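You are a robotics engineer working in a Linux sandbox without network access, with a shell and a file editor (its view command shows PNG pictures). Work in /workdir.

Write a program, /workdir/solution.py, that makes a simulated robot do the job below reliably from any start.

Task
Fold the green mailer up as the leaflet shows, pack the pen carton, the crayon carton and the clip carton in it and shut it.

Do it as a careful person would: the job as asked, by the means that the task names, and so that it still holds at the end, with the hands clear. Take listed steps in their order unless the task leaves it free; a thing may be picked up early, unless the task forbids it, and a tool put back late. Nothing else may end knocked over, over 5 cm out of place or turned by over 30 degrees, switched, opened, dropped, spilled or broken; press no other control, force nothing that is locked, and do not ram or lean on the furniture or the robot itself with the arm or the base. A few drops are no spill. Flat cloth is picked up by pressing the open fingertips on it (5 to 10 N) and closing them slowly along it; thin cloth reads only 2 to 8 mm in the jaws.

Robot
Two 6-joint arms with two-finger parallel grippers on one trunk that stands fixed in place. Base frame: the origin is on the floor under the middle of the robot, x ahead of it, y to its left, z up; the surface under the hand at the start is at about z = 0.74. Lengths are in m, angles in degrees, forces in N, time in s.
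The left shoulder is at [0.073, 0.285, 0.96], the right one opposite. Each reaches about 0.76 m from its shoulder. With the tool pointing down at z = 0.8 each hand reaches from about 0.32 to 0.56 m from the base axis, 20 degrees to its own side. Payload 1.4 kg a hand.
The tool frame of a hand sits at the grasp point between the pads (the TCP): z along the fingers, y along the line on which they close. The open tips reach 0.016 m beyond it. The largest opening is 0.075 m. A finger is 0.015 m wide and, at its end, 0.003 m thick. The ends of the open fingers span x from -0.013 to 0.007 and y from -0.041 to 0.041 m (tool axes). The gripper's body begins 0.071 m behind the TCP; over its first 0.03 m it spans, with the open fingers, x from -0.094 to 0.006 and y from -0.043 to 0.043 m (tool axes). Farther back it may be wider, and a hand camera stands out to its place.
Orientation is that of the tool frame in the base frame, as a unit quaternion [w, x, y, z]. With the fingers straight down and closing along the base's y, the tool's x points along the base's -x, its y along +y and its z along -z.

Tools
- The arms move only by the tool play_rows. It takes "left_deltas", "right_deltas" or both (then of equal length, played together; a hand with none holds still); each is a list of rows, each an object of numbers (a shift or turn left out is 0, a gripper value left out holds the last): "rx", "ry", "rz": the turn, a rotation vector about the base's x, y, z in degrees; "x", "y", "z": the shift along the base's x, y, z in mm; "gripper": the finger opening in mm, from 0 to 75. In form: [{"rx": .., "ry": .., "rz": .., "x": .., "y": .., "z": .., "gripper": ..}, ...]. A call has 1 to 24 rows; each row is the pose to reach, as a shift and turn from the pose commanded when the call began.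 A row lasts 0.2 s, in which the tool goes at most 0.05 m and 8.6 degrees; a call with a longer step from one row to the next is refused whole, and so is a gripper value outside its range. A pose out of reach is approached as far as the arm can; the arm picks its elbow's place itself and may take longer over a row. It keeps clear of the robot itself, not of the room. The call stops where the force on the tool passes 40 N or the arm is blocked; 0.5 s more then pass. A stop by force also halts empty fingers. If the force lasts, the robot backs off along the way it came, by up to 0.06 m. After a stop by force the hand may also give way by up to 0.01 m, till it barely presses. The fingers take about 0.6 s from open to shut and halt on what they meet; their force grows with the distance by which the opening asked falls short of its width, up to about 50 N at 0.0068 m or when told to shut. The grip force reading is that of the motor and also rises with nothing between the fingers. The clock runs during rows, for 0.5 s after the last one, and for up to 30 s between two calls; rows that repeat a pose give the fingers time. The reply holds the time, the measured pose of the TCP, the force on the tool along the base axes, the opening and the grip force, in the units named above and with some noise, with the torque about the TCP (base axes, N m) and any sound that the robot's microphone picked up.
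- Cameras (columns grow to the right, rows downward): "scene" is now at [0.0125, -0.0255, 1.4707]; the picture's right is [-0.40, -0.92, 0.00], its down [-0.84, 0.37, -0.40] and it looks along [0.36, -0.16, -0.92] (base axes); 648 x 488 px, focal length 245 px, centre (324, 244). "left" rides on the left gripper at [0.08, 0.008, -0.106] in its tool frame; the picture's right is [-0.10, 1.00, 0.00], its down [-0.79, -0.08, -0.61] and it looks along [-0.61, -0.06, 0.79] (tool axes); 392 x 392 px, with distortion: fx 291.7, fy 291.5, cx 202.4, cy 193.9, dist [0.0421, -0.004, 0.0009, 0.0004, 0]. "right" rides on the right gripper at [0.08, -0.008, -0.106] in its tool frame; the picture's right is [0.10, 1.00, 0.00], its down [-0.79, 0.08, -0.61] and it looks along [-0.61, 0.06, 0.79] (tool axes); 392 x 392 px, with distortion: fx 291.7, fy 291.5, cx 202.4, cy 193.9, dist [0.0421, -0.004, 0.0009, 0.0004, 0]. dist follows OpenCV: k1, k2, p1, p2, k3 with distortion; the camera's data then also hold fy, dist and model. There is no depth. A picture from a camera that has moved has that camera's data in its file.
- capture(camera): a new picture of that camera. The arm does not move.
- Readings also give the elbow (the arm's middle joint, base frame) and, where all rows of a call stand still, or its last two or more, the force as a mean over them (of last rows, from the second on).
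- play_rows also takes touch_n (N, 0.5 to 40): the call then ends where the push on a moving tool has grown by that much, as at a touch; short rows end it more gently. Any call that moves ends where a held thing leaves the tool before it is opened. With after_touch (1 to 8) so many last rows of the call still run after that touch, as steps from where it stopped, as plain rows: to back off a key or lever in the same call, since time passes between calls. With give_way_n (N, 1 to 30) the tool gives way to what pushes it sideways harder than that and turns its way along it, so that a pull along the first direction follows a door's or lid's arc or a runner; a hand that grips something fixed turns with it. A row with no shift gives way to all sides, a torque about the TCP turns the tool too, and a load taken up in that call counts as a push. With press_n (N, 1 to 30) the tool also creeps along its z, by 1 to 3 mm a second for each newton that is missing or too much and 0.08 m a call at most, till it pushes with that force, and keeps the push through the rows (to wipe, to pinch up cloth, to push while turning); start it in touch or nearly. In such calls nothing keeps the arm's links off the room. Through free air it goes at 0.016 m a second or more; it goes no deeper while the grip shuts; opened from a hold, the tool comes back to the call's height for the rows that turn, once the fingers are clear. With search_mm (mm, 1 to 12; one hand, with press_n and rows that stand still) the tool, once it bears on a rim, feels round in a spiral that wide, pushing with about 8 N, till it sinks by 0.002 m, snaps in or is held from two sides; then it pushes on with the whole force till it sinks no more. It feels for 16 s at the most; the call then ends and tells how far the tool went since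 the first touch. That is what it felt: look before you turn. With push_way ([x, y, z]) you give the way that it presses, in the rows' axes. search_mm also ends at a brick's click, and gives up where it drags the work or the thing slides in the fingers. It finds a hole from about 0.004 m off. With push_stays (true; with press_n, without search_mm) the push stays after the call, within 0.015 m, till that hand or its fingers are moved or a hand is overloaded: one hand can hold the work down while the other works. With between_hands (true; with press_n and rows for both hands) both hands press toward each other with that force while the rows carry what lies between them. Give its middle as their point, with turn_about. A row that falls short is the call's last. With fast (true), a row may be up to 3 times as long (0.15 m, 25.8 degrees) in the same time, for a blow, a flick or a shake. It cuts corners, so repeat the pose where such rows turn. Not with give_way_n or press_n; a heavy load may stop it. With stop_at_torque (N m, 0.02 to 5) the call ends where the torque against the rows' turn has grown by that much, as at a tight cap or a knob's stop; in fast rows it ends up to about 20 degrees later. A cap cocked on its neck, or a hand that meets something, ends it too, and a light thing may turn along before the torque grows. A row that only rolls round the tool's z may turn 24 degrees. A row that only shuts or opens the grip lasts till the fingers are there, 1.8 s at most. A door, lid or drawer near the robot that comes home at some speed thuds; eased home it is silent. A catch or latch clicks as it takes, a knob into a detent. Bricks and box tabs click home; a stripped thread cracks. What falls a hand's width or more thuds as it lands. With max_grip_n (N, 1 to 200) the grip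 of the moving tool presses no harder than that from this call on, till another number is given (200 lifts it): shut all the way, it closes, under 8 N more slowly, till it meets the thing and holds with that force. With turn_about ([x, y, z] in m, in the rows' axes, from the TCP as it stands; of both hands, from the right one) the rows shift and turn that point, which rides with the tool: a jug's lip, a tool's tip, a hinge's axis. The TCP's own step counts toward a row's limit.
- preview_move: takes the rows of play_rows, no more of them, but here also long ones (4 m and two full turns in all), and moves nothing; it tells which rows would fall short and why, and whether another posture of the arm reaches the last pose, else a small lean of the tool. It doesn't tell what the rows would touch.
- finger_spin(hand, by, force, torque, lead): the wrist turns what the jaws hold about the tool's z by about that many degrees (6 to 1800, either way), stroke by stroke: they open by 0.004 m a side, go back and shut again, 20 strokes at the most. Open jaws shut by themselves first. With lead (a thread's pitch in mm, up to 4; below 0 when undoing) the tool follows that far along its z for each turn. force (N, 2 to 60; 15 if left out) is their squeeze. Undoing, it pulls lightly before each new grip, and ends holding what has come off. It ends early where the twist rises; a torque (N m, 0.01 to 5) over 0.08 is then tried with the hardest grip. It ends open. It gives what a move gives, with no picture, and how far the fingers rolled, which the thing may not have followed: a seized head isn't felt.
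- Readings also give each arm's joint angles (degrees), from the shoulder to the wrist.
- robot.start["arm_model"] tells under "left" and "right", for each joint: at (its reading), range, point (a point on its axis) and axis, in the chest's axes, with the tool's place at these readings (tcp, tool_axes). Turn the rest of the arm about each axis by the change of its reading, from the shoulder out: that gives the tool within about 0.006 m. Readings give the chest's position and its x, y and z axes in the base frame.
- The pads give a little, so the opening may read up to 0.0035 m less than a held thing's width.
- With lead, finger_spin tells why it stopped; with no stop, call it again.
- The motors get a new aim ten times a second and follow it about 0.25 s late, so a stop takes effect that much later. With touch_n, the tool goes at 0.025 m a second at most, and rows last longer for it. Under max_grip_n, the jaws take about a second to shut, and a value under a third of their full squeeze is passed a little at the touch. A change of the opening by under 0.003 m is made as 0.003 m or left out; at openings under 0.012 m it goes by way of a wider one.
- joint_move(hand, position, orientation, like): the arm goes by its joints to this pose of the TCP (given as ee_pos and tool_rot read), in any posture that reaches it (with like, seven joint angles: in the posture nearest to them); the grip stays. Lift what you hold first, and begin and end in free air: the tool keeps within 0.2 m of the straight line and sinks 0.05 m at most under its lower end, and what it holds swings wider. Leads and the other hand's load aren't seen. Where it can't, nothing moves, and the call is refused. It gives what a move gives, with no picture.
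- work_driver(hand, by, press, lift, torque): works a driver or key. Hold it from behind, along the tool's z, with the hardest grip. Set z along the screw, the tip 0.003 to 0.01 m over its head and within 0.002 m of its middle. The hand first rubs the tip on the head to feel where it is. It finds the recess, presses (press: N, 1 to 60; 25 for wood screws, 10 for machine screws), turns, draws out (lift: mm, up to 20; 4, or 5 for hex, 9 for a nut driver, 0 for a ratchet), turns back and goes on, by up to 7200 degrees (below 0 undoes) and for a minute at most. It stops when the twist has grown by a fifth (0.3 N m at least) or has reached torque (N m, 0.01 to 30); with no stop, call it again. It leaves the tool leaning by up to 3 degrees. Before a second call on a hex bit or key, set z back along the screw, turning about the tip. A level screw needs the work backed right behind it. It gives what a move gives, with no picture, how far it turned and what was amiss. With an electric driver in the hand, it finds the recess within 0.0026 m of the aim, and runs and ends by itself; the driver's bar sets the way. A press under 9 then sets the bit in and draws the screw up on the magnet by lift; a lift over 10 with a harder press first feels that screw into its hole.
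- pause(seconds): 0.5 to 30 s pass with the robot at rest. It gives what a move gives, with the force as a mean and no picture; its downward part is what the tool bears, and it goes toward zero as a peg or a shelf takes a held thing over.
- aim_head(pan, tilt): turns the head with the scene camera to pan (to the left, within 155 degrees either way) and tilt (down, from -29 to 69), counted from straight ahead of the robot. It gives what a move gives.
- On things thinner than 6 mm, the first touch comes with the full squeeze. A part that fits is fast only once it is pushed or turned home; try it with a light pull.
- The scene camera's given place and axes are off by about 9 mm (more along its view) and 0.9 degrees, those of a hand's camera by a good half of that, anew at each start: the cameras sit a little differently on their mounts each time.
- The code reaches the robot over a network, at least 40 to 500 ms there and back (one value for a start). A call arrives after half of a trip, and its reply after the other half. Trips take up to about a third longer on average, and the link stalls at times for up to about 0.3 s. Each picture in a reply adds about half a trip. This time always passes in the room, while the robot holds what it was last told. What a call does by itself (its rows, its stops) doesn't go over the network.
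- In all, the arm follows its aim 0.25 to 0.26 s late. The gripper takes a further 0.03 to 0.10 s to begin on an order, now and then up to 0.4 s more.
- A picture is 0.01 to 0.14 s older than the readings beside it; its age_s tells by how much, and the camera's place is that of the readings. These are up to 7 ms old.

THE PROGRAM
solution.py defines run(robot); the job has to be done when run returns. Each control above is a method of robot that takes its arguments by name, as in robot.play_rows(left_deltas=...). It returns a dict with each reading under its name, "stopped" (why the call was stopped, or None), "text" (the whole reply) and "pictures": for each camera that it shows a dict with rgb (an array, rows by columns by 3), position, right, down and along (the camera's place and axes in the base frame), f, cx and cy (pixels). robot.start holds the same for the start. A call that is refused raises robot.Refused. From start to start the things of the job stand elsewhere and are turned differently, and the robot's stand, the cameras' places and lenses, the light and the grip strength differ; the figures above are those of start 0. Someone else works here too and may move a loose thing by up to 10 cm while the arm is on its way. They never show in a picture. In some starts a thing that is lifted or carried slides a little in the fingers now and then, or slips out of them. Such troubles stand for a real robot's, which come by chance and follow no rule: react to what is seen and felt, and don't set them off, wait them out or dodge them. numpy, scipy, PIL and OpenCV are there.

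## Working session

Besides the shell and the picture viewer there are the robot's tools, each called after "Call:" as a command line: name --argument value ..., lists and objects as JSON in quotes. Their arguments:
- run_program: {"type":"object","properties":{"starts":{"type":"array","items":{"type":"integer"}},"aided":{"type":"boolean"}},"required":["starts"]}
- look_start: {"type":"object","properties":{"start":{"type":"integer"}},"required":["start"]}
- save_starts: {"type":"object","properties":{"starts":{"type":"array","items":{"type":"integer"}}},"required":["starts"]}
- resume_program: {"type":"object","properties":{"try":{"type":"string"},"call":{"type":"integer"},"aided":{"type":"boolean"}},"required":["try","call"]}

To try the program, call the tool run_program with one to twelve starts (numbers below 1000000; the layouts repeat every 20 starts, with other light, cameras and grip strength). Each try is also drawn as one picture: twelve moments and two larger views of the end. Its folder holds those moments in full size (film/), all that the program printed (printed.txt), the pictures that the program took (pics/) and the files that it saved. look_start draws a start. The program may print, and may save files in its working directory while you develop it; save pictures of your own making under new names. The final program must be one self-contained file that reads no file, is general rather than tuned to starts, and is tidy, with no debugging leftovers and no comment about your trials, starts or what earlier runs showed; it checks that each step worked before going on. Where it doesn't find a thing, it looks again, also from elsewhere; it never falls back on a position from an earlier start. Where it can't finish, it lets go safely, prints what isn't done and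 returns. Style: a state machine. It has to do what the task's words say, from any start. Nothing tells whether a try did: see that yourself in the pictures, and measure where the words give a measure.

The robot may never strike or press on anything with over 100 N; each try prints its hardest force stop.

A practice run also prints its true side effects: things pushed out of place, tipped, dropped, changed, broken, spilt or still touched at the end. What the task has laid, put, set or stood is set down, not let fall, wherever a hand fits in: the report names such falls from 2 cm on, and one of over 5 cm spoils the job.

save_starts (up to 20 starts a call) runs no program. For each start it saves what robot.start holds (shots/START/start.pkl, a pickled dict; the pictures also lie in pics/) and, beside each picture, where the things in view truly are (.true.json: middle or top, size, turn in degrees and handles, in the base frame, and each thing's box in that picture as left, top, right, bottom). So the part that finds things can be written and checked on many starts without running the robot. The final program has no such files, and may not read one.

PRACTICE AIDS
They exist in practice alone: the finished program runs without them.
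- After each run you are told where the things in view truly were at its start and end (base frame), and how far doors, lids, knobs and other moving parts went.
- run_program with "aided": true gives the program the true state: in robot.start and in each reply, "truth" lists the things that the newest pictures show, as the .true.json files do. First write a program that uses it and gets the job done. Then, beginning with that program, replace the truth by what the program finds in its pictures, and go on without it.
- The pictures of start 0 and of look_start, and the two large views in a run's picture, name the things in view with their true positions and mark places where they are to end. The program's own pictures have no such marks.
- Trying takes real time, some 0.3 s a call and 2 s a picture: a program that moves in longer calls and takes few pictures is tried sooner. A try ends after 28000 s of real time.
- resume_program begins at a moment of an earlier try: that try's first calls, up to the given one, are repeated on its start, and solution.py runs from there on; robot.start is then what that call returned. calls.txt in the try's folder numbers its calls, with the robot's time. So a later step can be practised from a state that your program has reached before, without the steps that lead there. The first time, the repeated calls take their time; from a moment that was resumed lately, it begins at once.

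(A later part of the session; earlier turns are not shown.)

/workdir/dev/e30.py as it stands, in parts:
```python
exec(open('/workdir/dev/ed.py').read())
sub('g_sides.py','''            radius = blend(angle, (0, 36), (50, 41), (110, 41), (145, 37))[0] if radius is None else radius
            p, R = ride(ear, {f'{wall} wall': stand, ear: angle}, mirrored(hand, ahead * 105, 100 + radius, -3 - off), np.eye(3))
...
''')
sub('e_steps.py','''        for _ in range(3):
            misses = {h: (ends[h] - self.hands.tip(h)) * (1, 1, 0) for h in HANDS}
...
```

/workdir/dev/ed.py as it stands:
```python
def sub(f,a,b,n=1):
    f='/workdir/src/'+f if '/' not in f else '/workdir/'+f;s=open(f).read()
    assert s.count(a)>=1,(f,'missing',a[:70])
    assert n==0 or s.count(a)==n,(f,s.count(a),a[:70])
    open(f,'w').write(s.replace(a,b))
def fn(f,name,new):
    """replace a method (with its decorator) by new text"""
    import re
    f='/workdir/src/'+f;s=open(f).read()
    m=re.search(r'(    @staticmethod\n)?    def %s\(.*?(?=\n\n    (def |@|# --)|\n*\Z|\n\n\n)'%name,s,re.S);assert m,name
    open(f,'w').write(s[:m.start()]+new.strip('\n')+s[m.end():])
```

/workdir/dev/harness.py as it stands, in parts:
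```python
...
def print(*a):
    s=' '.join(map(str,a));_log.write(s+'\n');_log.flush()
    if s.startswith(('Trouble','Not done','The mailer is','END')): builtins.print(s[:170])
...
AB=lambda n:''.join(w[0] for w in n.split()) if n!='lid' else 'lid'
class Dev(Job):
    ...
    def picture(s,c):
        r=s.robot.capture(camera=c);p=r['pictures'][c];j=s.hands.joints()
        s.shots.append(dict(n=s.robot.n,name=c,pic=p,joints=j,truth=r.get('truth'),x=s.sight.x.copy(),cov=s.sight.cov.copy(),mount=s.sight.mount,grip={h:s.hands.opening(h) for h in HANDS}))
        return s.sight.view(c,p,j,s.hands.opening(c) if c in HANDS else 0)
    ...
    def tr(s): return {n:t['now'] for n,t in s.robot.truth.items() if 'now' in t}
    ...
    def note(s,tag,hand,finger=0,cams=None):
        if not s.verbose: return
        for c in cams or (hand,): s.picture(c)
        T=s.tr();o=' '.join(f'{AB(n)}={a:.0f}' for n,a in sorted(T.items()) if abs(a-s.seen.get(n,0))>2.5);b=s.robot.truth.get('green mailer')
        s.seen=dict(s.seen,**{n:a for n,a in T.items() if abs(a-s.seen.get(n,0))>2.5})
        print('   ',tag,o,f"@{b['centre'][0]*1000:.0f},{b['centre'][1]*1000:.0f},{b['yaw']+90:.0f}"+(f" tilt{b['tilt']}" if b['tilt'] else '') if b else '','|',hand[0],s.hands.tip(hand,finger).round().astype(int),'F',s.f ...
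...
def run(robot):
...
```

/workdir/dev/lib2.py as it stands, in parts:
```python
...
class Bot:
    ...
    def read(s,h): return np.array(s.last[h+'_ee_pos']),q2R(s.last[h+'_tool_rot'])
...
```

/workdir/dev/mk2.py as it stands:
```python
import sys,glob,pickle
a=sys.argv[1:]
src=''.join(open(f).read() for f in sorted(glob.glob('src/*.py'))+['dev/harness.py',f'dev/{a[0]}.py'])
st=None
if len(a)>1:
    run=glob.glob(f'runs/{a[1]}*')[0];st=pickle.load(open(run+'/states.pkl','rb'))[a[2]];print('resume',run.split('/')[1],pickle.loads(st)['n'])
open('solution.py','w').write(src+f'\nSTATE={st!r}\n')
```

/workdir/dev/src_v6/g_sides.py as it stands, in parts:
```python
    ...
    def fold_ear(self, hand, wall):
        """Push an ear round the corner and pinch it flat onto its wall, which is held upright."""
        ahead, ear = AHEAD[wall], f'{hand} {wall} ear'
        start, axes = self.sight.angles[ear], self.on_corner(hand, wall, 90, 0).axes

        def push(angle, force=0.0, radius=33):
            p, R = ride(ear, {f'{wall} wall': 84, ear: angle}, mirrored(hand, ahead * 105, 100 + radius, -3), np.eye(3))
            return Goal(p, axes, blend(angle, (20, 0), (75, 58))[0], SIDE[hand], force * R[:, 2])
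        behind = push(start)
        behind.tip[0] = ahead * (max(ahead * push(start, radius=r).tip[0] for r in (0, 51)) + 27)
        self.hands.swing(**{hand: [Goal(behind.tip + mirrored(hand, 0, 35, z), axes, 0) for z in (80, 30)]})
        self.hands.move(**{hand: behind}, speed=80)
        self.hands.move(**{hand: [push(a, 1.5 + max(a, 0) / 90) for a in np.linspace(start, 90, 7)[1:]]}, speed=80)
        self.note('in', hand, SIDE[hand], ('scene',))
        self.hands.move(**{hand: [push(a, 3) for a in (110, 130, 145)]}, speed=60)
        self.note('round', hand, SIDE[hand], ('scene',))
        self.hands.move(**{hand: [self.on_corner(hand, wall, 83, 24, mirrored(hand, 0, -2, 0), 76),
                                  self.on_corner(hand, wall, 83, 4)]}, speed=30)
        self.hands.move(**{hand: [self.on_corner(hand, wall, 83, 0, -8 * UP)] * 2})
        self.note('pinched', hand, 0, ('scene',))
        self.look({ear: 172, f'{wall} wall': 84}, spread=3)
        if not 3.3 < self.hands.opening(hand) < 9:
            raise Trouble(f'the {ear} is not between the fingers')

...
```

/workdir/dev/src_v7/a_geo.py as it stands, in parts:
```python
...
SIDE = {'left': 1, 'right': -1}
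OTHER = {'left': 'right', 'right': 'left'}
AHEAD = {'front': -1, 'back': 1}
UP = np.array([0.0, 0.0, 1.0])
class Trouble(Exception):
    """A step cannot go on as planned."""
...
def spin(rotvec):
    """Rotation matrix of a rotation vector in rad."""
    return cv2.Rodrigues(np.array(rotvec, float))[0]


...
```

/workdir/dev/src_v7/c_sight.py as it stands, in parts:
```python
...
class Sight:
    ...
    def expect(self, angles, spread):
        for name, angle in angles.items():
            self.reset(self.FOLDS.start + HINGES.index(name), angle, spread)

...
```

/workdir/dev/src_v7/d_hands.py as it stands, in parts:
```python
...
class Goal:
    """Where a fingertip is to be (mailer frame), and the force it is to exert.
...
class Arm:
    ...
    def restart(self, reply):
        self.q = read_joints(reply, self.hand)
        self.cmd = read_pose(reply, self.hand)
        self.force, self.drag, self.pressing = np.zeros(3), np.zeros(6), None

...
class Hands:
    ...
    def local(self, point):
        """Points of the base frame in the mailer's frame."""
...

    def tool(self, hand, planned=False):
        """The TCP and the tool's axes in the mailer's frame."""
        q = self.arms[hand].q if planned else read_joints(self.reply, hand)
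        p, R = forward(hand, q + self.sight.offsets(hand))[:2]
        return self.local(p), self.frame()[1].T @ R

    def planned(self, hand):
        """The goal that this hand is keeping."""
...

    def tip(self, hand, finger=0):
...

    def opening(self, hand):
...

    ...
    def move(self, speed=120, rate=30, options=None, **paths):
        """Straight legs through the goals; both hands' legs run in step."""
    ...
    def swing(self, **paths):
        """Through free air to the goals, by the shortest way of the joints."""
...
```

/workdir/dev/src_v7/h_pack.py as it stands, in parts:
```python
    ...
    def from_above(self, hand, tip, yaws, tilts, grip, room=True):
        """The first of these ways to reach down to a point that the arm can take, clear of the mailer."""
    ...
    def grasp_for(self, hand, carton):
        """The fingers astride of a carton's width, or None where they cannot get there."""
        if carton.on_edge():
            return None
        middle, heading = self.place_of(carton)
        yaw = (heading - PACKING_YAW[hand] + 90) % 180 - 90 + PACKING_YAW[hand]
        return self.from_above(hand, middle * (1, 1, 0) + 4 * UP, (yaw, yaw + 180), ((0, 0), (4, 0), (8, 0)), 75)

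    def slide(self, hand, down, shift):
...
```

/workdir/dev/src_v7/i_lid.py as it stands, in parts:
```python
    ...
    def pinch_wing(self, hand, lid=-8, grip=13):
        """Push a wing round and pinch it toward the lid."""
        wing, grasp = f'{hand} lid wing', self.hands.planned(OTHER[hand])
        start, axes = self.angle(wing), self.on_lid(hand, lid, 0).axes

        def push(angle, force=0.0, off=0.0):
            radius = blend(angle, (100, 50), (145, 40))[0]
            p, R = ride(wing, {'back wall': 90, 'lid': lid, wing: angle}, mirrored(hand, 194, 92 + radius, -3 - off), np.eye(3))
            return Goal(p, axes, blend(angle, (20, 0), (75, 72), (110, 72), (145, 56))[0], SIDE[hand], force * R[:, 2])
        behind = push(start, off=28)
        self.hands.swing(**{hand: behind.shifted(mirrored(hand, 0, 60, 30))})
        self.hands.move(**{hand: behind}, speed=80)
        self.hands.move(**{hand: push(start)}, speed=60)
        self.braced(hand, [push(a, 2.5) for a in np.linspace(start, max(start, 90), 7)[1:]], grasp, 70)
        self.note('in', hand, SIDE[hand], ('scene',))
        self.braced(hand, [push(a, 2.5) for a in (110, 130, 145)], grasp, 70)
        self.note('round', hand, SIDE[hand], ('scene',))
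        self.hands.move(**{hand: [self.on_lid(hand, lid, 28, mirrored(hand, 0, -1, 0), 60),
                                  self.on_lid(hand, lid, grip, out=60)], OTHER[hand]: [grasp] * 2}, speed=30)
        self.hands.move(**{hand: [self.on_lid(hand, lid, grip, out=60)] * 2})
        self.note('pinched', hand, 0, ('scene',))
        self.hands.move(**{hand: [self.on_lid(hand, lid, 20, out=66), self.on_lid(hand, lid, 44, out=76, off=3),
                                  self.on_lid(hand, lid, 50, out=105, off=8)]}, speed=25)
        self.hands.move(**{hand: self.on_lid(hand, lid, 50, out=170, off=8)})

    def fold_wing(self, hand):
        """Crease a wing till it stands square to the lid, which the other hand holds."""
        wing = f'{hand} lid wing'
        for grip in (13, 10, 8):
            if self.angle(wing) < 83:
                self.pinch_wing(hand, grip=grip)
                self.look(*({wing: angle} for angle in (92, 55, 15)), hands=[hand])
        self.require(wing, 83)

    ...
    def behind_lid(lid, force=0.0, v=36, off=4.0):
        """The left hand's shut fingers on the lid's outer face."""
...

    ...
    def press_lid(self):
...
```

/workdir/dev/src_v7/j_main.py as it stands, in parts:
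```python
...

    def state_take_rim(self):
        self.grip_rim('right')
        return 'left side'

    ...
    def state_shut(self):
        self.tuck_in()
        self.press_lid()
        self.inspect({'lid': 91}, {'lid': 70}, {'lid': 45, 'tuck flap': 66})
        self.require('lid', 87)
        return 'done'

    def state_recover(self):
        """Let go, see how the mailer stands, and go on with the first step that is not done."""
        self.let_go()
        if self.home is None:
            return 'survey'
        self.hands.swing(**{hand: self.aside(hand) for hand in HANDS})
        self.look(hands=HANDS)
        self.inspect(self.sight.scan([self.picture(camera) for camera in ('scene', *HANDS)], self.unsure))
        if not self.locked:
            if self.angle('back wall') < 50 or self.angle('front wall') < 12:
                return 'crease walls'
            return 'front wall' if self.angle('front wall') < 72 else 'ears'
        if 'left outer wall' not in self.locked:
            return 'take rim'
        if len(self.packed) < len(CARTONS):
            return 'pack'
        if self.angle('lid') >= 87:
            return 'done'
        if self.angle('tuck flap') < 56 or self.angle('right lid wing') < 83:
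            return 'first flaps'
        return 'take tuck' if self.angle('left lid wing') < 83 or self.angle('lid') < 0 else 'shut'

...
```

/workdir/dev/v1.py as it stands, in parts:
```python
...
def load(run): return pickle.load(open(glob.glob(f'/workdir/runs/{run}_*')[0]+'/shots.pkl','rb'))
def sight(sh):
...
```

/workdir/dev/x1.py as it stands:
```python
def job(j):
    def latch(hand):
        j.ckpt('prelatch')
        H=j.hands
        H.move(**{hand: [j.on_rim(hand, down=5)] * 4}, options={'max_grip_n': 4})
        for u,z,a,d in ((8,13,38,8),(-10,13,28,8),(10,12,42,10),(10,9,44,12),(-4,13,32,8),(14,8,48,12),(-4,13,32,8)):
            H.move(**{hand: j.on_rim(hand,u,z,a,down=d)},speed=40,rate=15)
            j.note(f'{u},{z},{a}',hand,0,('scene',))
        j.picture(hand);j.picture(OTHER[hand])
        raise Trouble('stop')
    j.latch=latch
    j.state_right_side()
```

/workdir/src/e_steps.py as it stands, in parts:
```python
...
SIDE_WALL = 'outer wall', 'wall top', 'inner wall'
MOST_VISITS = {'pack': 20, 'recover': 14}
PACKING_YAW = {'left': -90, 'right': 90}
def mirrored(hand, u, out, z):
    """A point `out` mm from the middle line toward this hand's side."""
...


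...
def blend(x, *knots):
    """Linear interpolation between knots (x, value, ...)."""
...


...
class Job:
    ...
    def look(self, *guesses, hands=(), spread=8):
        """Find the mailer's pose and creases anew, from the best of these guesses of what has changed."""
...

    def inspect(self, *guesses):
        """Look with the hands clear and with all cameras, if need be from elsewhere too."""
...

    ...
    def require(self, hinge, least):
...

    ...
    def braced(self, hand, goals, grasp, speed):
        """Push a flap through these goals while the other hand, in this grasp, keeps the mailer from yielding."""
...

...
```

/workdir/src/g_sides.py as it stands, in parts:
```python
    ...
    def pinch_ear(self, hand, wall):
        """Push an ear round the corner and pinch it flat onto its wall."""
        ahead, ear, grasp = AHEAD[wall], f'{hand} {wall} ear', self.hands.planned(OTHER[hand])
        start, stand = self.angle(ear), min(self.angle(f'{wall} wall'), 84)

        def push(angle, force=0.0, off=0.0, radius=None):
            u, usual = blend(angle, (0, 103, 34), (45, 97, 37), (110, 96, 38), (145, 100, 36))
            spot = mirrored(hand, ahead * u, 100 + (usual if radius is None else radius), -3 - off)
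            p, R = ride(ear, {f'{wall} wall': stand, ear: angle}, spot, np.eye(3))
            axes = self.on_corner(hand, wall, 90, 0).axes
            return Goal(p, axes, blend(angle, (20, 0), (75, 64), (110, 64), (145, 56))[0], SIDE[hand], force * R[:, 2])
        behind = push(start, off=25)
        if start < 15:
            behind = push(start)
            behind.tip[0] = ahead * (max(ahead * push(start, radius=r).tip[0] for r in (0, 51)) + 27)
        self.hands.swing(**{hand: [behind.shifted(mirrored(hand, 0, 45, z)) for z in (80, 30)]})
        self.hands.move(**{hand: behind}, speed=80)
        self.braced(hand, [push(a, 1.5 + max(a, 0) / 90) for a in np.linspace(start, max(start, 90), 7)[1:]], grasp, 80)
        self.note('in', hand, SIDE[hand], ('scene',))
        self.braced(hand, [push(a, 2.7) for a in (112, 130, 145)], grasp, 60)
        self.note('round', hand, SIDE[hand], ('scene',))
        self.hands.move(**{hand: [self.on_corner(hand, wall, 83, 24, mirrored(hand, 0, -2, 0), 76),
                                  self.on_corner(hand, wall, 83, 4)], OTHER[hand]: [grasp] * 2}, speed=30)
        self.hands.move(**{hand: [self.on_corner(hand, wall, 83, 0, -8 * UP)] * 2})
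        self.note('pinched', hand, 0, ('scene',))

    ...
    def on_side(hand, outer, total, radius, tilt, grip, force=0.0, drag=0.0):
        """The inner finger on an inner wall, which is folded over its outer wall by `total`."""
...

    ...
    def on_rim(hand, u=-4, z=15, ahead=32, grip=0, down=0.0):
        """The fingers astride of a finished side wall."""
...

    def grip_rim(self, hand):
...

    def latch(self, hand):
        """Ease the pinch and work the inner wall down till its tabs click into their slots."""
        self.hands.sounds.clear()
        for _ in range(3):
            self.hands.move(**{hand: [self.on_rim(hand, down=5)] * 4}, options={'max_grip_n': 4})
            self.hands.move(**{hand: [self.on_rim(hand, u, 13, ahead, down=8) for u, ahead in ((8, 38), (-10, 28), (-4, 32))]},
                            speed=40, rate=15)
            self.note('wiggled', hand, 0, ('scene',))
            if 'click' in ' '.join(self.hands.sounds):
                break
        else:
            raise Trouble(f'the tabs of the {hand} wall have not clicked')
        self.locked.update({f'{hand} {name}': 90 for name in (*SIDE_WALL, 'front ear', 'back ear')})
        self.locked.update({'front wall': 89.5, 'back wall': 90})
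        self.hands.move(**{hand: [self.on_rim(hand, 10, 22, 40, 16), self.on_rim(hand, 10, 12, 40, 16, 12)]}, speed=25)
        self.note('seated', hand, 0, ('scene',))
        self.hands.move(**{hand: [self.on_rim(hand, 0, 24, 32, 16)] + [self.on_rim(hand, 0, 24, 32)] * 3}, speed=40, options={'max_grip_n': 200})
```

```bash
cd /workdir; python3 - <<'E'
import pickle,numpy as np
S=pickle.load(open('runs/097_start1010/shots.pkl','rb'))
for s in S:
    if 392<s['n']<412: print(s['n'],s['name'],[round(t['now']) for t in s['truth'] if 'right inner' in t['name'] or 'right wall top' in t['name']],round(s['grip']['right']))
x=[s for s in S if s['n']==399][0]
open('dev/x1.py','w').write('''
def job(j):
    H=j.hands;hand='right';j.sight.x=np.array(%r)
    H.reply=j.robot.r.start
    for a in H.arms.values(): a.restart(H.reply)
    send=H.send;H.send=lambda **k:None
    for step in ((160, 61, 0, 32, 1.5, 1), (172, 62, 0, 18, 1, 1), (180, 62, 0, 0)): H.move(right=j.on_side(hand,90,*step),speed=60)
    H.send=send
    H.move(**{hand: [j.on_rim(hand, down=5)] * 4}, options={'max_grip_n': 4})
    for u,z,a,d in ((8,13,38,8),(-10,13,28,8),(10,12,42,10),(10,9,44,12),(-4,13,32,8),(14,8,48,12),(-4,13,32,8)):
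        H.move(**{hand: j.on_rim(hand,u,z,a,down=d)},speed=40,rate=15)
        j.note(f'{u},{z},{a}',hand,0,('scene',))
    j.picture(hand);j.picture(OTHER[hand])
'''%x['x'].tolist())
E
python3 dev/mk2.py x1 097_start1010 'right side'
```

```text
393 scene [51, 97] 48
395 scene [64, 98] 32
397 scene [97, 74] 19
399 scene [111, 69] 9
402 scene [111, 69] 8
405 scene [110, 70] 9
408 scene [110, 70] 9
409 scene [110, 70] 9
410 left [110, 70] 9
411 right [110, 70] 9
resume 097_start1010 372
```

Call:
resume_program --try "097_start1010" --call 399 --aided true

```text
start 1010: the program ran to its end; ended at 570 s after 15 calls; force stops 1, the hardest at 48 N; side effects: pen mailer back is still touched; pen mailer left back ear is still touched; pen mailer right side is still touched; pen mailer right inner is still touched; pen mailer right roll is still touched; picture: runs/099_start1010/film.png
truly, at the start (base frame, m): green mailer middle [0.284, -0.033, 0.741], turned -88.0 degrees; pen carton middle [0.463, 0.249, 0.748], turned -119.0 degrees; green mailer inside top [0.288, -0.033, 0.743], turned -88.0 degrees; crayon carton middle [0.335, 0.29, 0.748], turned -90.0 degrees; clip carton middle [0.304, -0.386, 0.749], turned -87.0 degrees; green mailer front wall middle [0.191, -0.037, 0.741], turned to 0.0 degrees (shut 90.0, open 0.0); green mailer right outer wall middle [0.289, -0.173, 0.741], turned to -0.0 degrees (shut 90.0, open 0.0); green mailer right front ear middle [0.197, -0.162, 0.741], turned to -0.0 degrees (shut 90.0, open 0.0); green mailer left outer wall middle [0.279, 0.106, 0.741], turned to -0.0 degrees (shut 90.0, open 0.0); green mailer back wall middle [0.377, -0.03, 0.741], turned to -0.0 degrees (shut 90.0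, open 0.0); green mailer left wall top middle [0.277, 0.146, 0.741], turned to 0.0 degrees (shut 90.0, open 0.0); green mailer right wall top middle [0.291, -0.213, 0.741], turned to 0.0 degrees (shut 90.0, open 0.0); green mailer left front ear middle [0.188, 0.088, 0.741], turned to -0.0 degrees (shut 90.0, open 0.0); green mailer right back ear middle [0.38, -0.155, 0.741], turned to 0.0 degrees (shut 90.0, open 0.0); green mailer left inner wall middle [0.276, 0.185, 0.741], turned to 0.0 degrees (shut 90.0, open 0.0); green mailer left back ear middle [0.371, 0.095, 0.741], turned to 0.0 degrees (shut 90.0, open 0.0)
truly, at the end (base frame, m): green mailer middle [0.39, -0.022, 0.747], turned -90.0 degrees; pen carton middle [0.494, 0.146, 0.748], turned -108.0 degrees; green mailer inside top [0.394, -0.022, 0.749], turned -90.0 degrees; crayon carton middle [0.335, 0.29, 0.748], turned -90.0 degrees; clip carton middle [0.304, -0.386, 0.749], turned -87.0 degrees; green mailer right outer wall middle [0.386, -0.126, 0.783], turned to 90.1 degrees (shut 90.0, open 0.0); green mailer right inner wall middle [0.386, -0.119, 0.784], turned to 97.9 degrees (shut 90.0, open 0.0); green mailer right front ear middle [0.353, -0.122, 0.78], turned to 89.6 degrees (shut 90.0, open 0.0); green mailer left back ear middle [0.442, 0.052, 0.787], turned to 172.0 degrees (shut 90.0, open 0.0); green mailer right back ear middle [0.419, -0.123, 0.785], turned to 89.6 degrees (shut 90.0, open 0.0); green mailer right wall top middle [0.383, -0.122, 0.819], turned to 82.4 degrees (shut 90.0, open 0.0); green mailer left lid wing middle [0.451, 0.096, 0.879], turned to -1.5 degrees (shut 90.0, open 0.0); green mailer back wall middle [0.445, -0.023, 0.788], turned to 87.1 degrees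 (shut 90.0, open 0.0); green mailer left front ear middle [0.353, 0.075, 0.781], turned to 96.4 degrees (shut 90.0, open 0.0); green mailer left outer wall middle [0.39, 0.118, 0.748], turned to 0.5 degrees (shut 90.0, open 0.0); green mailer front wall middle [0.328, -0.022, 0.778], turned to 86.4 degrees (shut 90.0, open 0.0)
truly, parts that move: green mailer front wall turns from 90 (shut) to 0 (open) degrees: 0 at the start, 0 to 86.4 on the way, 86.4 at the end; green mailer right outer wall turns from 90 (shut) to 0 (open) degrees: -0 at the start, -1.4 to 90.7 on the way, 90.1 at the end; green mailer right front ear turns from 90 (shut) to 0 (open) degrees: -0 at the start, -0 to 102.5 on the way, 89.6 at the end; green mailer left outer wall turns from 90 (shut) to 0 (open) degrees: -0 at the start, -0 to 3 on the way, 0.5 at the end; green mailer back wall turns from 90 (shut) to 0 (open) degrees: -0 at the start, -0 to 91 on the way, 87.1 at the end; green mailer left wall top turns from 90 (shut) to 0 (open) degrees: 0 at the start, -0.1 to 0 on the way, -0 at the end; green mailer right wall top turns from 90 (shut) to 0 (open) degrees: 0 at the start, 0 to 97.8 on the way, 82.4 at the end; green mailer left front ear turns from 90 (shut) to 0 (open) degrees: -0 at the start, -0 to 96.5 on the way, 96.4 at the end
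END 387 bw=87 fw=86 lbe=172 lfe=96 rbe=90 rfe=90 riw=98 row=90 rwt=82 @390,-22,0 tilt5
```

```bash
cd /workdir; cat runs/099_start1010/log.txt | cut -c1-150; ls runs/099_start1010/pics | tail -3
```

```text
    8,13,38 bw=90 rbe=90 rfe=90 riw=111 row=90 rwt=69 @393,-22,0 | r [ -4 -98  14] F [  7   0 -13] g8
    -10,13,28  @393,-22,0 tilt1 | r [  -5 -100   15] F [-1  0 -8] g9
    10,12,42  @393,-22,0 tilt3 | r [ -4 -99  16] F [ 10   1 -14] g8
    10,9,44 riw=107 rwt=74 @393,-22,0 tilt5 | r [  -5 -100   15] F [ 11   2 -14] g9
    -4,13,32  @390,-23,0 tilt1 | r [  -5 -100   15] F [ 0  0 -9] g9
  !! 384 {'heard': 'click, click', 'stopped in row 7 (right hand)': 'the force on the tool passed its limit at 48 N (the readings are from after the s
TROUBLE a move was broken off: stopped in row 7 (right hand): the force on the tool passed its limit at 48 N (the readings are from after the stop); t
bw=87 fw=86 lbe=172 lfe=96 rbe=90 rfe=90 riw=98 row=90 rwt=82 @390,-22,0 tilt5
END 387 bw=87 fw=86 lbe=172 lfe=96 rbe=90 rfe=90 riw=98 row=90 rwt=82 @390,-22,0 tilt5
460_left.png
461_right.json
461_right.png
```

```bash
cd /workdir; python3 - <<'E'
s=open('dev/x1.py').read()
s=s[:s.index("    H.move(**{hand: [j.on_rim(hand, down=5)]")]+'''
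    for u,z,a,d in ((-4,17,32,0),(22,22,42,0),(22,12,42,4),(22,10,42,8),(22,10,42,12),(22,10,42,16)):
        g=j.on_rim(hand,u,z,a,13,d);g.force+=mirrored(hand,0,2.5,0)
        H.move(**{hand: g},speed=30,rate=15)
        j.note(f'{u},{z},{a}',hand,0,('scene',))
    j.picture(hand);j.picture(OTHER[hand])
'''
open('dev/x1.py','w').write(s)
E
python3 dev/mk2.py x1 097_start1010 'right side'
```

```text
resume 097_start1010 372
```

Call:
resume_program --try "097_start1010" --call 399 --aided true

```text
start 1010: the program ran to its end; ended at 566 s after 14 calls; force stops 0; side effects: pen mailer back is still touched; pen mailer left back ear is still touched; pen mailer right inner is still touched; pen mailer left dust is still touched; pen mailer right roll is still touched; pk pens is still touched; picture: runs/100_start1010/film.png
truly, at the start (base frame, m): green mailer middle [0.284, -0.033, 0.741], turned -88.0 degrees; pen carton middle [0.463, 0.249, 0.748], turned -119.0 degrees; green mailer inside top [0.288, -0.033, 0.743], turned -88.0 degrees; crayon carton middle [0.335, 0.29, 0.748], turned -90.0 degrees; clip carton middle [0.304, -0.386, 0.749], turned -87.0 degrees; green mailer front wall middle [0.191, -0.037, 0.741], turned to 0.0 degrees (shut 90.0, open 0.0); green mailer right outer wall middle [0.289, -0.173, 0.741], turned to -0.0 degrees (shut 90.0, open 0.0); green mailer right front ear middle [0.197, -0.162, 0.741], turned to -0.0 degrees (shut 90.0, open 0.0); green mailer left outer wall middle [0.279, 0.106, 0.741], turned to -0.0 degrees (shut 90.0, open 0.0); green mailer back wall middle [0.377, -0.03, 0.741], turned to -0.0 degrees (shut 90.0, open 0.0); green mailer left wall top middle [0.277, 0.146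, 0.741], turned to 0.0 degrees (shut 90.0, open 0.0); green mailer right wall top middle [0.291, -0.213, 0.741], turned to 0.0 degrees (shut 90.0, open 0.0); green mailer left front ear middle [0.188, 0.088, 0.741], turned to -0.0 degrees (shut 90.0, open 0.0); green mailer right back ear middle [0.38, -0.155, 0.741], turned to 0.0 degrees (shut 90.0, open 0.0); green mailer left inner wall middle [0.276, 0.185, 0.741], turned to 0.0 degrees (shut 90.0, open 0.0); green mailer left back ear middle [0.371, 0.095, 0.741], turned to 0.0 degrees (shut 90.0, open 0.0)
truly, at the end (base frame, m): green mailer middle [0.396, -0.024, 0.742], turned -89.0 degrees; pen carton middle [0.495, 0.145, 0.748], turned -107.0 degrees; green mailer inside top [0.4, -0.024, 0.744], turned -89.0 degrees; crayon carton middle [0.335, 0.29, 0.748], turned -90.0 degrees; clip carton middle [0.304, -0.386, 0.749], turned -87.0 degrees; green mailer right outer wall middle [0.397, -0.127, 0.778], turned to 89.9 degrees (shut 90.0, open 0.0); green mailer right inner wall middle [0.397, -0.12, 0.781], turned to 109.2 degrees (shut 90.0, open 0.0); green mailer left back ear middle [0.448, 0.051, 0.778], turned to 172.0 degrees (shut 90.0, open 0.0); green mailer right front ear middle [0.363, -0.124, 0.778], turned to 89.6 degrees (shut 90.0, open 0.0); green mailer right back ear middle [0.427, -0.124, 0.776], turned to 89.6 degrees (shut 90.0, open 0.0); green mailer right wall top middle [0.397, -0.124, 0.816], turned to 69.4 degrees (shut 90.0, open 0.0); green mailer left lid wing middle [0.458, 0.095, 0.87], turned to -1.5 degrees (shut 90.0, open 0.0); green mailer left front ear middle [0.361, 0.073, 0.779], turned to 96.4 degrees (shut 90.0, open 0.0); green mailer back wall middle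 [0.452, -0.023, 0.779], turned to 91.0 degrees (shut 90.0, open 0.0); green mailer left outer wall middle [0.395, 0.116, 0.743], turned to 0.5 degrees (shut 90.0, open 0.0); green mailer lid middle [0.459, -0.024, 0.869], turned to -9.0 degrees (shut 90.0, open 0.0)
truly, parts that move: green mailer front wall turns from 90 (shut) to 0 (open) degrees: 0 at the start, 0 to 86 on the way, 85.9 at the end; green mailer right outer wall turns from 90 (shut) to 0 (open) degrees: -0 at the start, -0 to 90.3 on the way, 89.9 at the end; green mailer right front ear turns from 90 (shut) to 0 (open) degrees: -0 at the start, -0 to 89.8 on the way, 89.6 at the end; green mailer left outer wall turns from 90 (shut) to 0 (open) degrees: -0 at the start, -0 to 0.5 on the way, 0.5 at the end; green mailer back wall turns from 90 (shut) to 0 (open) degrees: -0 at the start, -0 to 91 on the way, 91 at the end; green mailer left wall top turns from 90 (shut) to 0 (open) degrees: 0 at the start, 0 to 0 on the way, 0 at the end; green mailer right wall top turns from 90 (shut) to 0 (open) degrees: 0 at the start, 0 to 69.5 on the way, 69.4 at the end; green mailer left front ear turns from 90 (shut) to 0 (open) degrees: -0 at the start, -0 to 96.5 on the way, 96.4 at the end
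END 386 bw=91 lbe=172 lfe=96 lid=-9 rbe=90 rfe=90 riw=109 row=90 rwt=69 @396,-24,1
```

```bash
cd /workdir; cat runs/100_start1010/log.txt | cut -c1-150
```

```text
    -4,17,32 bw=90 rbe=90 rfe=90 riw=109 row=90 rwt=69 @392,-23,0 | r [  -4 -102   16] F [-1 -3  2] g14
    22,22,42  @396,-24,0 | r [   8 -103   19] F [ 7 -1 -7] g14
    22,12,42  @396,-24,0 | r [   8 -103   18] F [ 12   0 -19] g14
    22,10,42  @396,-24,0 | r [   9 -103   18] F [ 13   0 -22] g14
    22,10,42  @396,-24,0 | r [   9 -103   18] F [ 13   0 -22] g14
    22,10,42  @396,-24,1 | r [   9 -103   18] F [ 13   0 -22] g14
END 386 bw=91 lbe=172 lfe=96 lid=-9 rbe=90 rfe=90 riw=109 row=90 rwt=69 @396,-24,1
```

```bash
cd /workdir; cat > dev/tw.py <<'E'
import pickle,sys,glob
def show(run,a,b,keys):
    S=pickle.load(open(glob.glob(f'runs/{run}*')[0]+'/shots.pkl','rb'));AB=lambda n:''.join(w[0] for w in n.split()[2:]) if not n.endswith(' lid') else 'lid'
    for s in S:
        T={AB(t['name']):t['now'] for t in s['truth'] or [] if 'now' in t}
        if a<=s['n']<=b and s['name']=='scene': print(run[-4:],s['n'],' '.join(f'{k}={T[k]}' for k in keys.split() if k in T),'g%.1f/%.1f'%(s['grip']['left'],s['grip']['right']))
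show(sys.argv[1],int(sys.argv[2]),int(sys.argv[3]),sys.argv[4])
E
R="fw bw row rwt riw rfe rbe"; L="fw bw low lwt liw lfe lbe"; python3 dev/tw.py 097_start1001 283 296 "$R"; python3 dev/tw.py 097_start1001 322 333 "$L"; python3 dev/tw.py 097_start1004 375 387 "$R";python3 dev/tw.py 097_start1004 413 424 "$L"; python3 dev/tw.py 097_start1010 392 425 "$R"; python3 dev/tw.py 098 390 400 "$R"
```

```text
1001 284 fw=87.0 bw=88.9 row=90.0 rwt=98.5 riw=49.1 rfe=92.8 rbe=93.4 g5.1/49.8
1001 286 fw=87.0 bw=88.9 row=89.8 rwt=98.3 riw=63.3 rfe=91.2 rbe=91.7 g5.1/32.1
1001 288 fw=86.9 bw=89.0 row=90.1 rwt=74.4 riw=96.8 rfe=91.0 rbe=91.3 g5.1/18.9
1001 290 fw=86.8 bw=89.0 row=90.1 rwt=69.5 riw=110.5 rfe=89.7 rbe=89.7 g5.1/8.7
1001 293 fw=87.8 bw=89.1 row=89.7 rwt=90.5 riw=89.8 rfe=89.5 rbe=89.5 g5.1/9.3
1001 295 bw=89.2 row=90.3 rwt=90.3 riw=89.1 rfe=90.8 rbe=90.8 g5.1/16.5
1001 323 fw=88.2 low=90.0 lwt=98.6 liw=62.6 lfe=92.0 lbe=92.3 g32.1/8.7
1001 326 fw=88.2 low=89.8 lwt=69.8 liw=107.7 lfe=89.5 lbe=89.5 g17.7/8.7
1001 328 fw=88.2 low=90.3 lwt=69.0 liw=111.1 lfe=89.9 lbe=89.9 g8.4/8.7
1001 331 fw=88.3 low=89.7 lwt=84.9 liw=95.4 lfe=89.5 lbe=89.5 g9.3/8.7
1001 333 fw=88.4 low=90.3 lwt=89.4 liw=90.9 lfe=90.1 lbe=90.1 g16.2/8.7
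1004 375 fw=88.7 bw=88.1 row=90.3 rwt=98.9 riw=46.6 rfe=94.1 rbe=93.8 g5.2/47.7
1004 377 fw=88.6 bw=88.1 row=90.2 rwt=98.8 riw=62.0 rfe=92.5 rbe=92.4 g5.2/32.6
1004 380 fw=88.6 bw=88.6 row=90.0 rwt=72.7 riw=99.9 rfe=91.6 rbe=91.6 g5.2/17.0
1004 382 fw=88.6 bw=88.5 row=90.1 rwt=70.1 riw=110.0 rfe=89.7 rbe=89.7 g5.2/8.5
1004 385 fw=88.6 bw=88.6 row=89.7 rwt=82.6 riw=97.7 rfe=89.5 rbe=89.5 g5.2/9.2
1004 387 fw=88.6 bw=88.7 row=90.3 rwt=89.6 riw=90.6 rfe=90.0 rbe=90.0 g5.2/16.3
1004 413 fw=88.7 low=90.2 lwt=98.8 liw=47.0 lfe=93.7 lbe=93.9 g47.7/8.5
1004 415 fw=88.7 low=90.1 lwt=98.6 liw=62.5 lfe=92.3 lbe=92.4 g31.8/8.5
1004 417 fw=88.7 low=90.3 lwt=75.2 liw=95.2 lfe=92.3 lbe=92.4 g20.0/8.5
1004 419 fw=88.7 low=90.1 lwt=70.5 liw=109.6 lfe=89.6 lbe=89.6 g8.5/8.5
1004 422 fw=88.7 low=89.7 lwt=84.1 liw=96.2 lfe=89.5 lbe=89.5 g9.2/8.5
1004 424 fw=88.5 low=90.3 lwt=84.5 liw=94.9 lfe=90.7 lbe=91.0 g16.6/8.5
1010 393 fw=85.8 bw=90.2 row=89.9 rwt=96.6 riw=50.7 rfe=92.3 rbe=94.3 g5.0/47.9
1010 395 fw=85.9 bw=90.2 row=89.3 rwt=97.8 riw=64.5 rfe=89.9 rbe=89.9 g5.0/32.5
1010 397 fw=85.9 bw=90.3 row=90.3 rwt=74.3 riw=96.6 rfe=90.3 rbe=90.4 g5.0/18.9
1010 399 fw=86.0 bw=90.3 row=90.3 rwt=68.8 riw=111.2 rfe=89.8 rbe=89.8 g5.0/8.6
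1010 402 fw=85.9 bw=90.2 row=90.0 rwt=69.2 riw=110.8 rfe=89.6 rbe=89.6 g5.0/8.4
1010 405 fw=85.9 bw=90.3 row=90.0 rwt=69.6 riw=110.4 rfe=89.6 rbe=89.6 g5.0/8.6
1010 408 fw=85.9 bw=90.1 row=90.0 rwt=70.3 riw=109.8 rfe=89.6 rbe=89.6 g5.0/8.6
1010 409 fw=85.9 bw=90.1 row=90.0 rwt=70.3 riw=109.8 rfe=89.6 rbe=89.6 g5.0/8.6
1010 422 row=89.9 rwt=69.3 riw=109.5 rfe=89.5 rbe=89.5 g75.0/75.0
1010 425 row=89.9 rwt=69.3 riw=109.5 rfe=89.5 rbe=89.5 g75.0/75.0
098 391 fw=85.6 bw=89.9 row=90.6 rwt=82.6 riw=33.4 rfe=100.9 rbe=103.5 g5.0/58.8
098 393 fw=85.8 bw=89.9 row=89.3 rwt=97.3 riw=50.7 rfe=90.6 rbe=92.3 g5.0/48.9
098 395 fw=85.9 bw=89.9 row=89.3 rwt=97.5 riw=64.9 rfe=89.9 rbe=89.7 g5.0/31.9
098 398 fw=88.0 bw=90.4 row=89.7 rwt=80.6 riw=98.7 rfe=89.6 rbe=89.5 g5.0/18.5
098 400 fw=88.0 bw=90.4 row=90.2 rwt=81.5 riw=98.9 rfe=89.7 rbe=89.7 g5.0/8.4
```

```bash
cd /workdir; python3 - <<'E'
s=open('dev/x1.py').read()
s=s[:s.index("    for u,z,a,d in")]+'''
    def n(t):
        j.picture('scene');T=j.tr();print(t,T.get('right wall top'),T.get('right inner wall'),'g%.1f'%H.opening(hand),H.reply['right_grasp_force'],H.tip(hand))
        if H.sounds: raise KeyboardInterrupt
    n('start')
    for g in (9.5,8.5,7.5):
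        H.move(right=[j.on_rim(hand,grip=14,down=3)]*2);n('open')
        H.move(right=[j.on_rim(hand,grip=g,down=5)]*4);n(g)
        H.move(right=[j.on_rim(hand, u, 13, ahead,g, down=8) for u, ahead in ((8, 38), (-10, 28), (-4, 32))],speed=40, rate=15);n('wiggled')
'''
open('dev/x1.py','w').write(s)
E
python3 dev/mk2.py x1 097_start1010 'right side'
```

```text
resume 097_start1010 372
```

Call:
resume_program --try "097_start1010" --call 399 --aided true

```text
start 1010: the program ran to its end; ended at 564 s after 8 calls; force stops 0; side effects: pen mailer back is still touched; pen mailer left back ear is still touched; pen mailer right inner is still touched; pen mailer front is still touched; pen mailer left dust is still touched; pen mailer right roll is still touched; picture: runs/101_start1010/film.png
truly, at the start (base frame, m): green mailer middle [0.284, -0.033, 0.741], turned -88.0 degrees; pen carton middle [0.463, 0.249, 0.748], turned -119.0 degrees; green mailer inside top [0.288, -0.033, 0.743], turned -88.0 degrees; crayon carton middle [0.335, 0.29, 0.748], turned -90.0 degrees; clip carton middle [0.304, -0.386, 0.749], turned -87.0 degrees; green mailer front wall middle [0.191, -0.037, 0.741], turned to 0.0 degrees (shut 90.0, open 0.0); green mailer right outer wall middle [0.289, -0.173, 0.741], turned to -0.0 degrees (shut 90.0, open 0.0); green mailer right front ear middle [0.197, -0.162, 0.741], turned to -0.0 degrees (shut 90.0, open 0.0); green mailer left outer wall middle [0.279, 0.106, 0.741], turned to -0.0 degrees (shut 90.0, open 0.0); green mailer back wall middle [0.377, -0.03, 0.741], turned to -0.0 degrees (shut 90.0, open 0.0); green mailer left wall top middle [0.277, 0.146, 0.741], turned to 0.0 degrees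 (shut 90.0, open 0.0); green mailer right wall top middle [0.291, -0.213, 0.741], turned to 0.0 degrees (shut 90.0, open 0.0); green mailer left front ear middle [0.188, 0.088, 0.741], turned to -0.0 degrees (shut 90.0, open 0.0); green mailer right back ear middle [0.38, -0.155, 0.741], turned to 0.0 degrees (shut 90.0, open 0.0); green mailer left inner wall middle [0.276, 0.185, 0.741], turned to 0.0 degrees (shut 90.0, open 0.0); green mailer left back ear middle [0.371, 0.095, 0.741], turned to 0.0 degrees (shut 90.0, open 0.0)
truly, at the end (base frame, m): green mailer middle [0.392, -0.023, 0.742], turned -90.0 degrees; pen carton middle [0.494, 0.145, 0.748], turned -108.0 degrees; green mailer inside top [0.396, -0.023, 0.744], turned -90.0 degrees; crayon carton middle [0.335, 0.29, 0.748], turned -90.0 degrees; clip carton middle [0.304, -0.386, 0.749], turned -87.0 degrees; green mailer right front ear middle [0.359, -0.123, 0.778], turned to 89.5 degrees (shut 90.0, open 0.0); green mailer right outer wall middle [0.391, -0.127, 0.778], turned to 89.7 degrees (shut 90.0, open 0.0); green mailer left back ear middle [0.445, 0.051, 0.778], turned to 172.0 degrees (shut 90.0, open 0.0); green mailer right inner wall middle [0.391, -0.12, 0.78], turned to 99.7 degrees (shut 90.0, open 0.0); green mailer right back ear middle [0.422, -0.123, 0.777], turned to 89.5 degrees (shut 90.0, open 0.0); green mailer left lid wing middle [0.457, 0.095, 0.87], turned to -0.7 degrees (shut 90.0, open 0.0); green mailer left front ear middle [0.359, 0.074, 0.779], turned to 96.5 degrees (shut 90.0, open 0.0); green mailer back wall middle [0.448, -0.023, 0.779], turned to 90.2 degrees (shut 90.0, open 0.0); green mailer left outer wall middle [0.393, 0.117, 0.743], turned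 to 0.5 degrees (shut 90.0, open 0.0); green mailer front wall middle [0.334, -0.023, 0.778], turned to 87.6 degrees (shut 90.0, open 0.0); green mailer lid middle [0.456, -0.024, 0.87], turned to -9.0 degrees (shut 90.0, open 0.0)
truly, parts that move: green mailer front wall turns from 90 (shut) to 0 (open) degrees: 0 at the start, 0 to 88 on the way, 87.6 at the end; green mailer right outer wall turns from 90 (shut) to 0 (open) degrees: -0 at the start, -0 to 90.3 on the way, 89.7 at the end; green mailer right front ear turns from 90 (shut) to 0 (open) degrees: -0 at the start, -0 to 90 on the way, 89.5 at the end; green mailer left outer wall turns from 90 (shut) to 0 (open) degrees: -0 at the start, -0 to 0.5 on the way, 0.5 at the end; green mailer back wall turns from 90 (shut) to 0 (open) degrees: -0 at the start, -0 to 90.3 on the way, 90.2 at the end; green mailer left wall top turns from 90 (shut) to 0 (open) degrees: 0 at the start, 0 to 0 on the way, 0 at the end; green mailer right wall top turns from 90 (shut) to 0 (open) degrees: 0 at the start, 0 to 80.6 on the way, 80.6 at the end; green mailer left front ear turns from 90 (shut) to 0 (open) degrees: -0 at the start, -0 to 96.5 on the way, 96.5 at the end
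END of patience
END 380 bw=90 fw=88 lbe=172 lfe=96 rbe=90 rfe=90 riw=100 row=90 rwt=81 @392,-23,0
```

```bash
cd /workdir; cat runs/101_start1010/log.txt | cut -c1-150
```

```text
start 68.8 111.2 g8.6 36.9 [ -2.9 -97.7  14.9]
open 69.4 108.8 g13.7 0.8 [ -6.9 -99.1  12.9]
9.5 69.1 109.8 g10.3 5.0 [ -7.5 -98.6  12.5]
  !! 378 {'heard': 'click, click', 'stopped in row 7 (right hand)': 'the held thing left the tool; the commanded pose is now the measured one'}
wiggled 80.6 99.7 g9.7 2.2 [-17.6 -99.8   5.6]
END of patience
END 380 bw=90 fw=88 lbe=172 lfe=96 rbe=90 rfe=90 riw=100 row=90 rwt=81 @392,-23,0
```

```bash
cd /workdir; cat > dev/e31.py <<'E'
exec(open('/workdir/dev/ed.py').read())
sub('d_hands.py','''    def tool(self, hand, planned=False):''','''    def renewed(self, goal, frame):
        """A goal that was given in an earlier frame of the mailer, in the present one."""
        change = self.frame()[1].T @ frame[1]
        return Goal(self.local(frame[0] + frame[1] @ goal.tip), change @ goal.axes, goal.grip, goal.finger, change @ goal.force)

    def tool(self, hand, planned=False):''')
fn('e_steps.py','braced','''
    def push_round(self, hand, flap, goal_at, stops):
        """Push a flap to one angle after the other, and follow the mailer where it yields.

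        The other hand braces it; gives the goal at which that hand rests afterwards.
        """
        grasp, frame, angle = self.hands.planned(OTHER[hand]), self.hands.frame(), self.angle(flap)
        for stop in stops:
            if stop > angle + 8:
                goals, rest = [goal_at((angle + stop) / 2), goal_at(stop)], self.hands.renewed(grasp, frame)
                braces = [Goal(rest.tip, spin(-UP * np.cross(goal.tip - rest.tip, goal.force)[2] / 12000) @ rest.axes,
                               0, 0, rest.force - goal.force) for goal in goals]
                self.hands.move(**{hand: goals, OTHER[hand]: braces}, speed=22)
                self.look({flap: stop}, spread=5)
                print('     tip', self.hands.tip(hand, goals[1].finger) - goal_at(stop).tip)  # DEV
                angle = stop
        return self.hands.renewed(grasp, frame)
''')
sub('g_sides.py','''        ahead, ear, grasp = AHEAD[wall], f'{hand} {wall} ear', self.hands.planned(OTHER[hand])
''','''        ahead, ear = AHEAD[wall], f'{hand} {wall} ear'
''')
sub('g_sides.py','''            u, usual = blend(angle, (0, 103, 34), (45, 97, 37), (110, 96, 38), (145, 100, 36))
            spot = mirrored(hand, ahead * u, 100 + (usual if radius is None else radius), -3 - off)
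''','''            spot = mirrored(hand, ahead * blend(angle, (0, 103), (45, 99), (110, 97), (145, 100))[0], 100 + radius, -3 - off)
''')
sub('g_sides.py','def push(angle, force=0.0, off=0.0, radius=None):','def push(angle, force=0.0, off=0.0, radius=34):')
sub('g_sides.py','''        self.braced(hand, [push(a, 1.5 + max(a, 0) / 90) for a in np.linspace(start, max(start, 90), 7)[1:]], grasp, 80)
        self.note('in', hand, SIDE[hand], ('scene',))
        self.braced(hand, [push(a, 2.7) for a in (112, 130, 145)], grasp, 60)
        self.note('round', hand, SIDE[hand], ('scene',))
''','''        grasp = self.push_round(hand, ear, lambda a: push(a, blend(a, (0, 1.5), (60, 2.6))[0]), (25, 50, 75, 108, 145))
''')
sub('i_lid.py','''        wing, grasp = f'{hand} lid wing', self.hands.planned(OTHER[hand])
''','''        wing = f'{hand} lid wing'
''')
sub('i_lid.py','''        self.braced(hand, [push(a, 2.5) for a in np.linspace(start, max(start, 90), 7)[1:]], grasp, 70)
        self.note('in', hand, SIDE[hand], ('scene',))
        self.braced(hand, [push(a, 2.5) for a in (110, 130, 145)], grasp, 70)
        self.note('round', hand, SIDE[hand], ('scene',))
''','''        grasp = self.push_round(hand, wing, lambda angle: push(angle, 2.5), (30, 55, 80, 112, 145))
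''')
sub('i_lid.py','radius = blend(angle, (100, 50), (145, 40))[0]','radius = blend(angle, (100, 48), (145, 40))[0]')
fn('g_sides.py','latch','''
    def latch(self, hand):
        """Ease the pinch and work the inner wall down till its tabs click into their slots, then press its top level."""
        for grip, squeeze in ((0, 4), (9.5, 30), (8.5, 30), (10.3, 30), (0, 9), (9, 30), (7.5, 30)):
            if 'click' in ' '.join(self.hands.sounds):
                break
            if squeeze > 4:
                self.hands.move(**{hand: [self.on_rim(hand, grip=14, down=3)] * 2})
            self.hands.move(**{hand: [self.on_rim(hand, grip=grip, down=5)] * 4}, options={'max_grip_n': squeeze})
            self.hands.move(**{hand: [self.on_rim(hand, u, 13, ahead, grip, 8) for u, ahead in ((8, 38), (-10, 28), (-4, 32))]},
                            speed=40, rate=15)
            self.note('wiggled', hand, 0, ('scene',))
        if 'click' not in ' '.join(self.hands.sounds):
            raise Trouble(f'the tabs of the {hand} wall have not clicked')
        self.hands.sounds.clear()
        self.locked.update({f'{hand} {name}': 90 for name in (*SIDE_WALL, 'front ear', 'back ear')})
        self.locked.update({'front wall': 89.5, 'back wall': 90})
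        self.hands.move(**{hand: [self.on_rim(hand, 0, 26, 32, 16), self.on_rim(hand, 26, 32, 40, 16)]}, speed=60)
        self.hands.move(**{hand: self.on_rim(hand, 26, 14, 40, 16, 9)}, speed=25)
        self.note('seated', hand, 0, ('scene',))
        self.hands.move(**{hand: [self.on_rim(hand, 22, 28, 38, 16), self.on_rim(hand, 0, 24, 32, 16)] + [self.on_rim(hand, 0, 24, 32)] * 3},
                        speed=40, options={'max_grip_n': 200})
''')
sub('h_pack.py','''        return self.from_above(hand, middle * (1, 1, 0) + 4 * UP, (yaw, yaw + 180), ((0, 0), (4, 0), (8, 0)), 75)
''','''        grasp = self.from_above(hand, middle * (1, 1, 0) + 4 * UP, (yaw, yaw + 180), ((0, 0), (4, 0), (8, 0)), 75)
        return grasp if grasp and abs(grasp.axes[2, 1]) < 0.04 else None
''')
sub('j_main.py','''    def state_take_rim(self):''','''    def state_loose_tabs(self):
        hand = 'left' if self.locked else 'right'
        self.sight.expect({f'{hand} wall top': 70, f'{hand} inner wall': 110, f'{hand} front ear': 90, f'{hand} back ear': 90}, 2)
        self.grip_rim(hand)
        self.latch(hand)
        return 'left side' if hand == 'right' else 'recover'

    def state_take_rim(self):''')
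sub('j_main.py','''        if not self.locked:
            if''','''        if any(self.angle(wall) > 78 and wall not in self.locked for wall in ('left outer wall', 'right outer wall')):
            return 'loose tabs'
        if not self.locked:
            if''')
sub('j_main.py','''        self.press_lid()
        self.inspect({'lid': 91}, {'lid': 70}, {'lid': 45, 'tuck flap': 66})
        self.require('lid', 87)
        return 'done'
''','''        return 'press lid'

    def state_press_lid(self):
        self.press_lid()
        self.inspect({'lid': 91}, {'lid': 70}, {'lid': 45, 'tuck flap': 66})
        self.require('lid', LID_SHUT)
        return 'done'
''')
sub('j_main.py','''        if self.angle('lid') >= 87:
            return 'done'
''','''        if self.angle('lid') > 62:
            self.hands.swing(left=self.behind_lid(self.angle('lid'), off=50))
            return 'press lid'
''')
sub('e_steps.py',"MOST_VISITS =","LID_SHUT = 82\nMOST_VISITS =")
E
python3 dev/e31.py; python3 dev/stub.py "[0,4,9]" 2>&1 | cut -c1-170; python3 dev/mk2.py full
```

```text
== 0 rows 2278 drawn 1 []
   state_crease_walls>lift_back gap:5
   state_ears>grip_back l low:18
== 4 rows 2214 drawn 1 []
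   state_crease_walls>lift_back gap:1
== 9 rows 2264 drawn 2 []
   state_crease_walls>lift_back gap:6
   state_front_wall>flatten_front gap:8
```

```bash
cd /workdir; python3 - <<'E'
exec(open('/workdir/dev/ed.py').read())
sub('g_sides.py','''        self.hands.sounds.clear()
''','')
sub('g_sides.py','''                        speed=40, options={'max_grip_n': 200})''','''                        speed=40, options={'max_grip_n': 200})
        self.hands.sounds.clear()''')
E
python3 dev/mk2.py full
```

```text
(no output)
```

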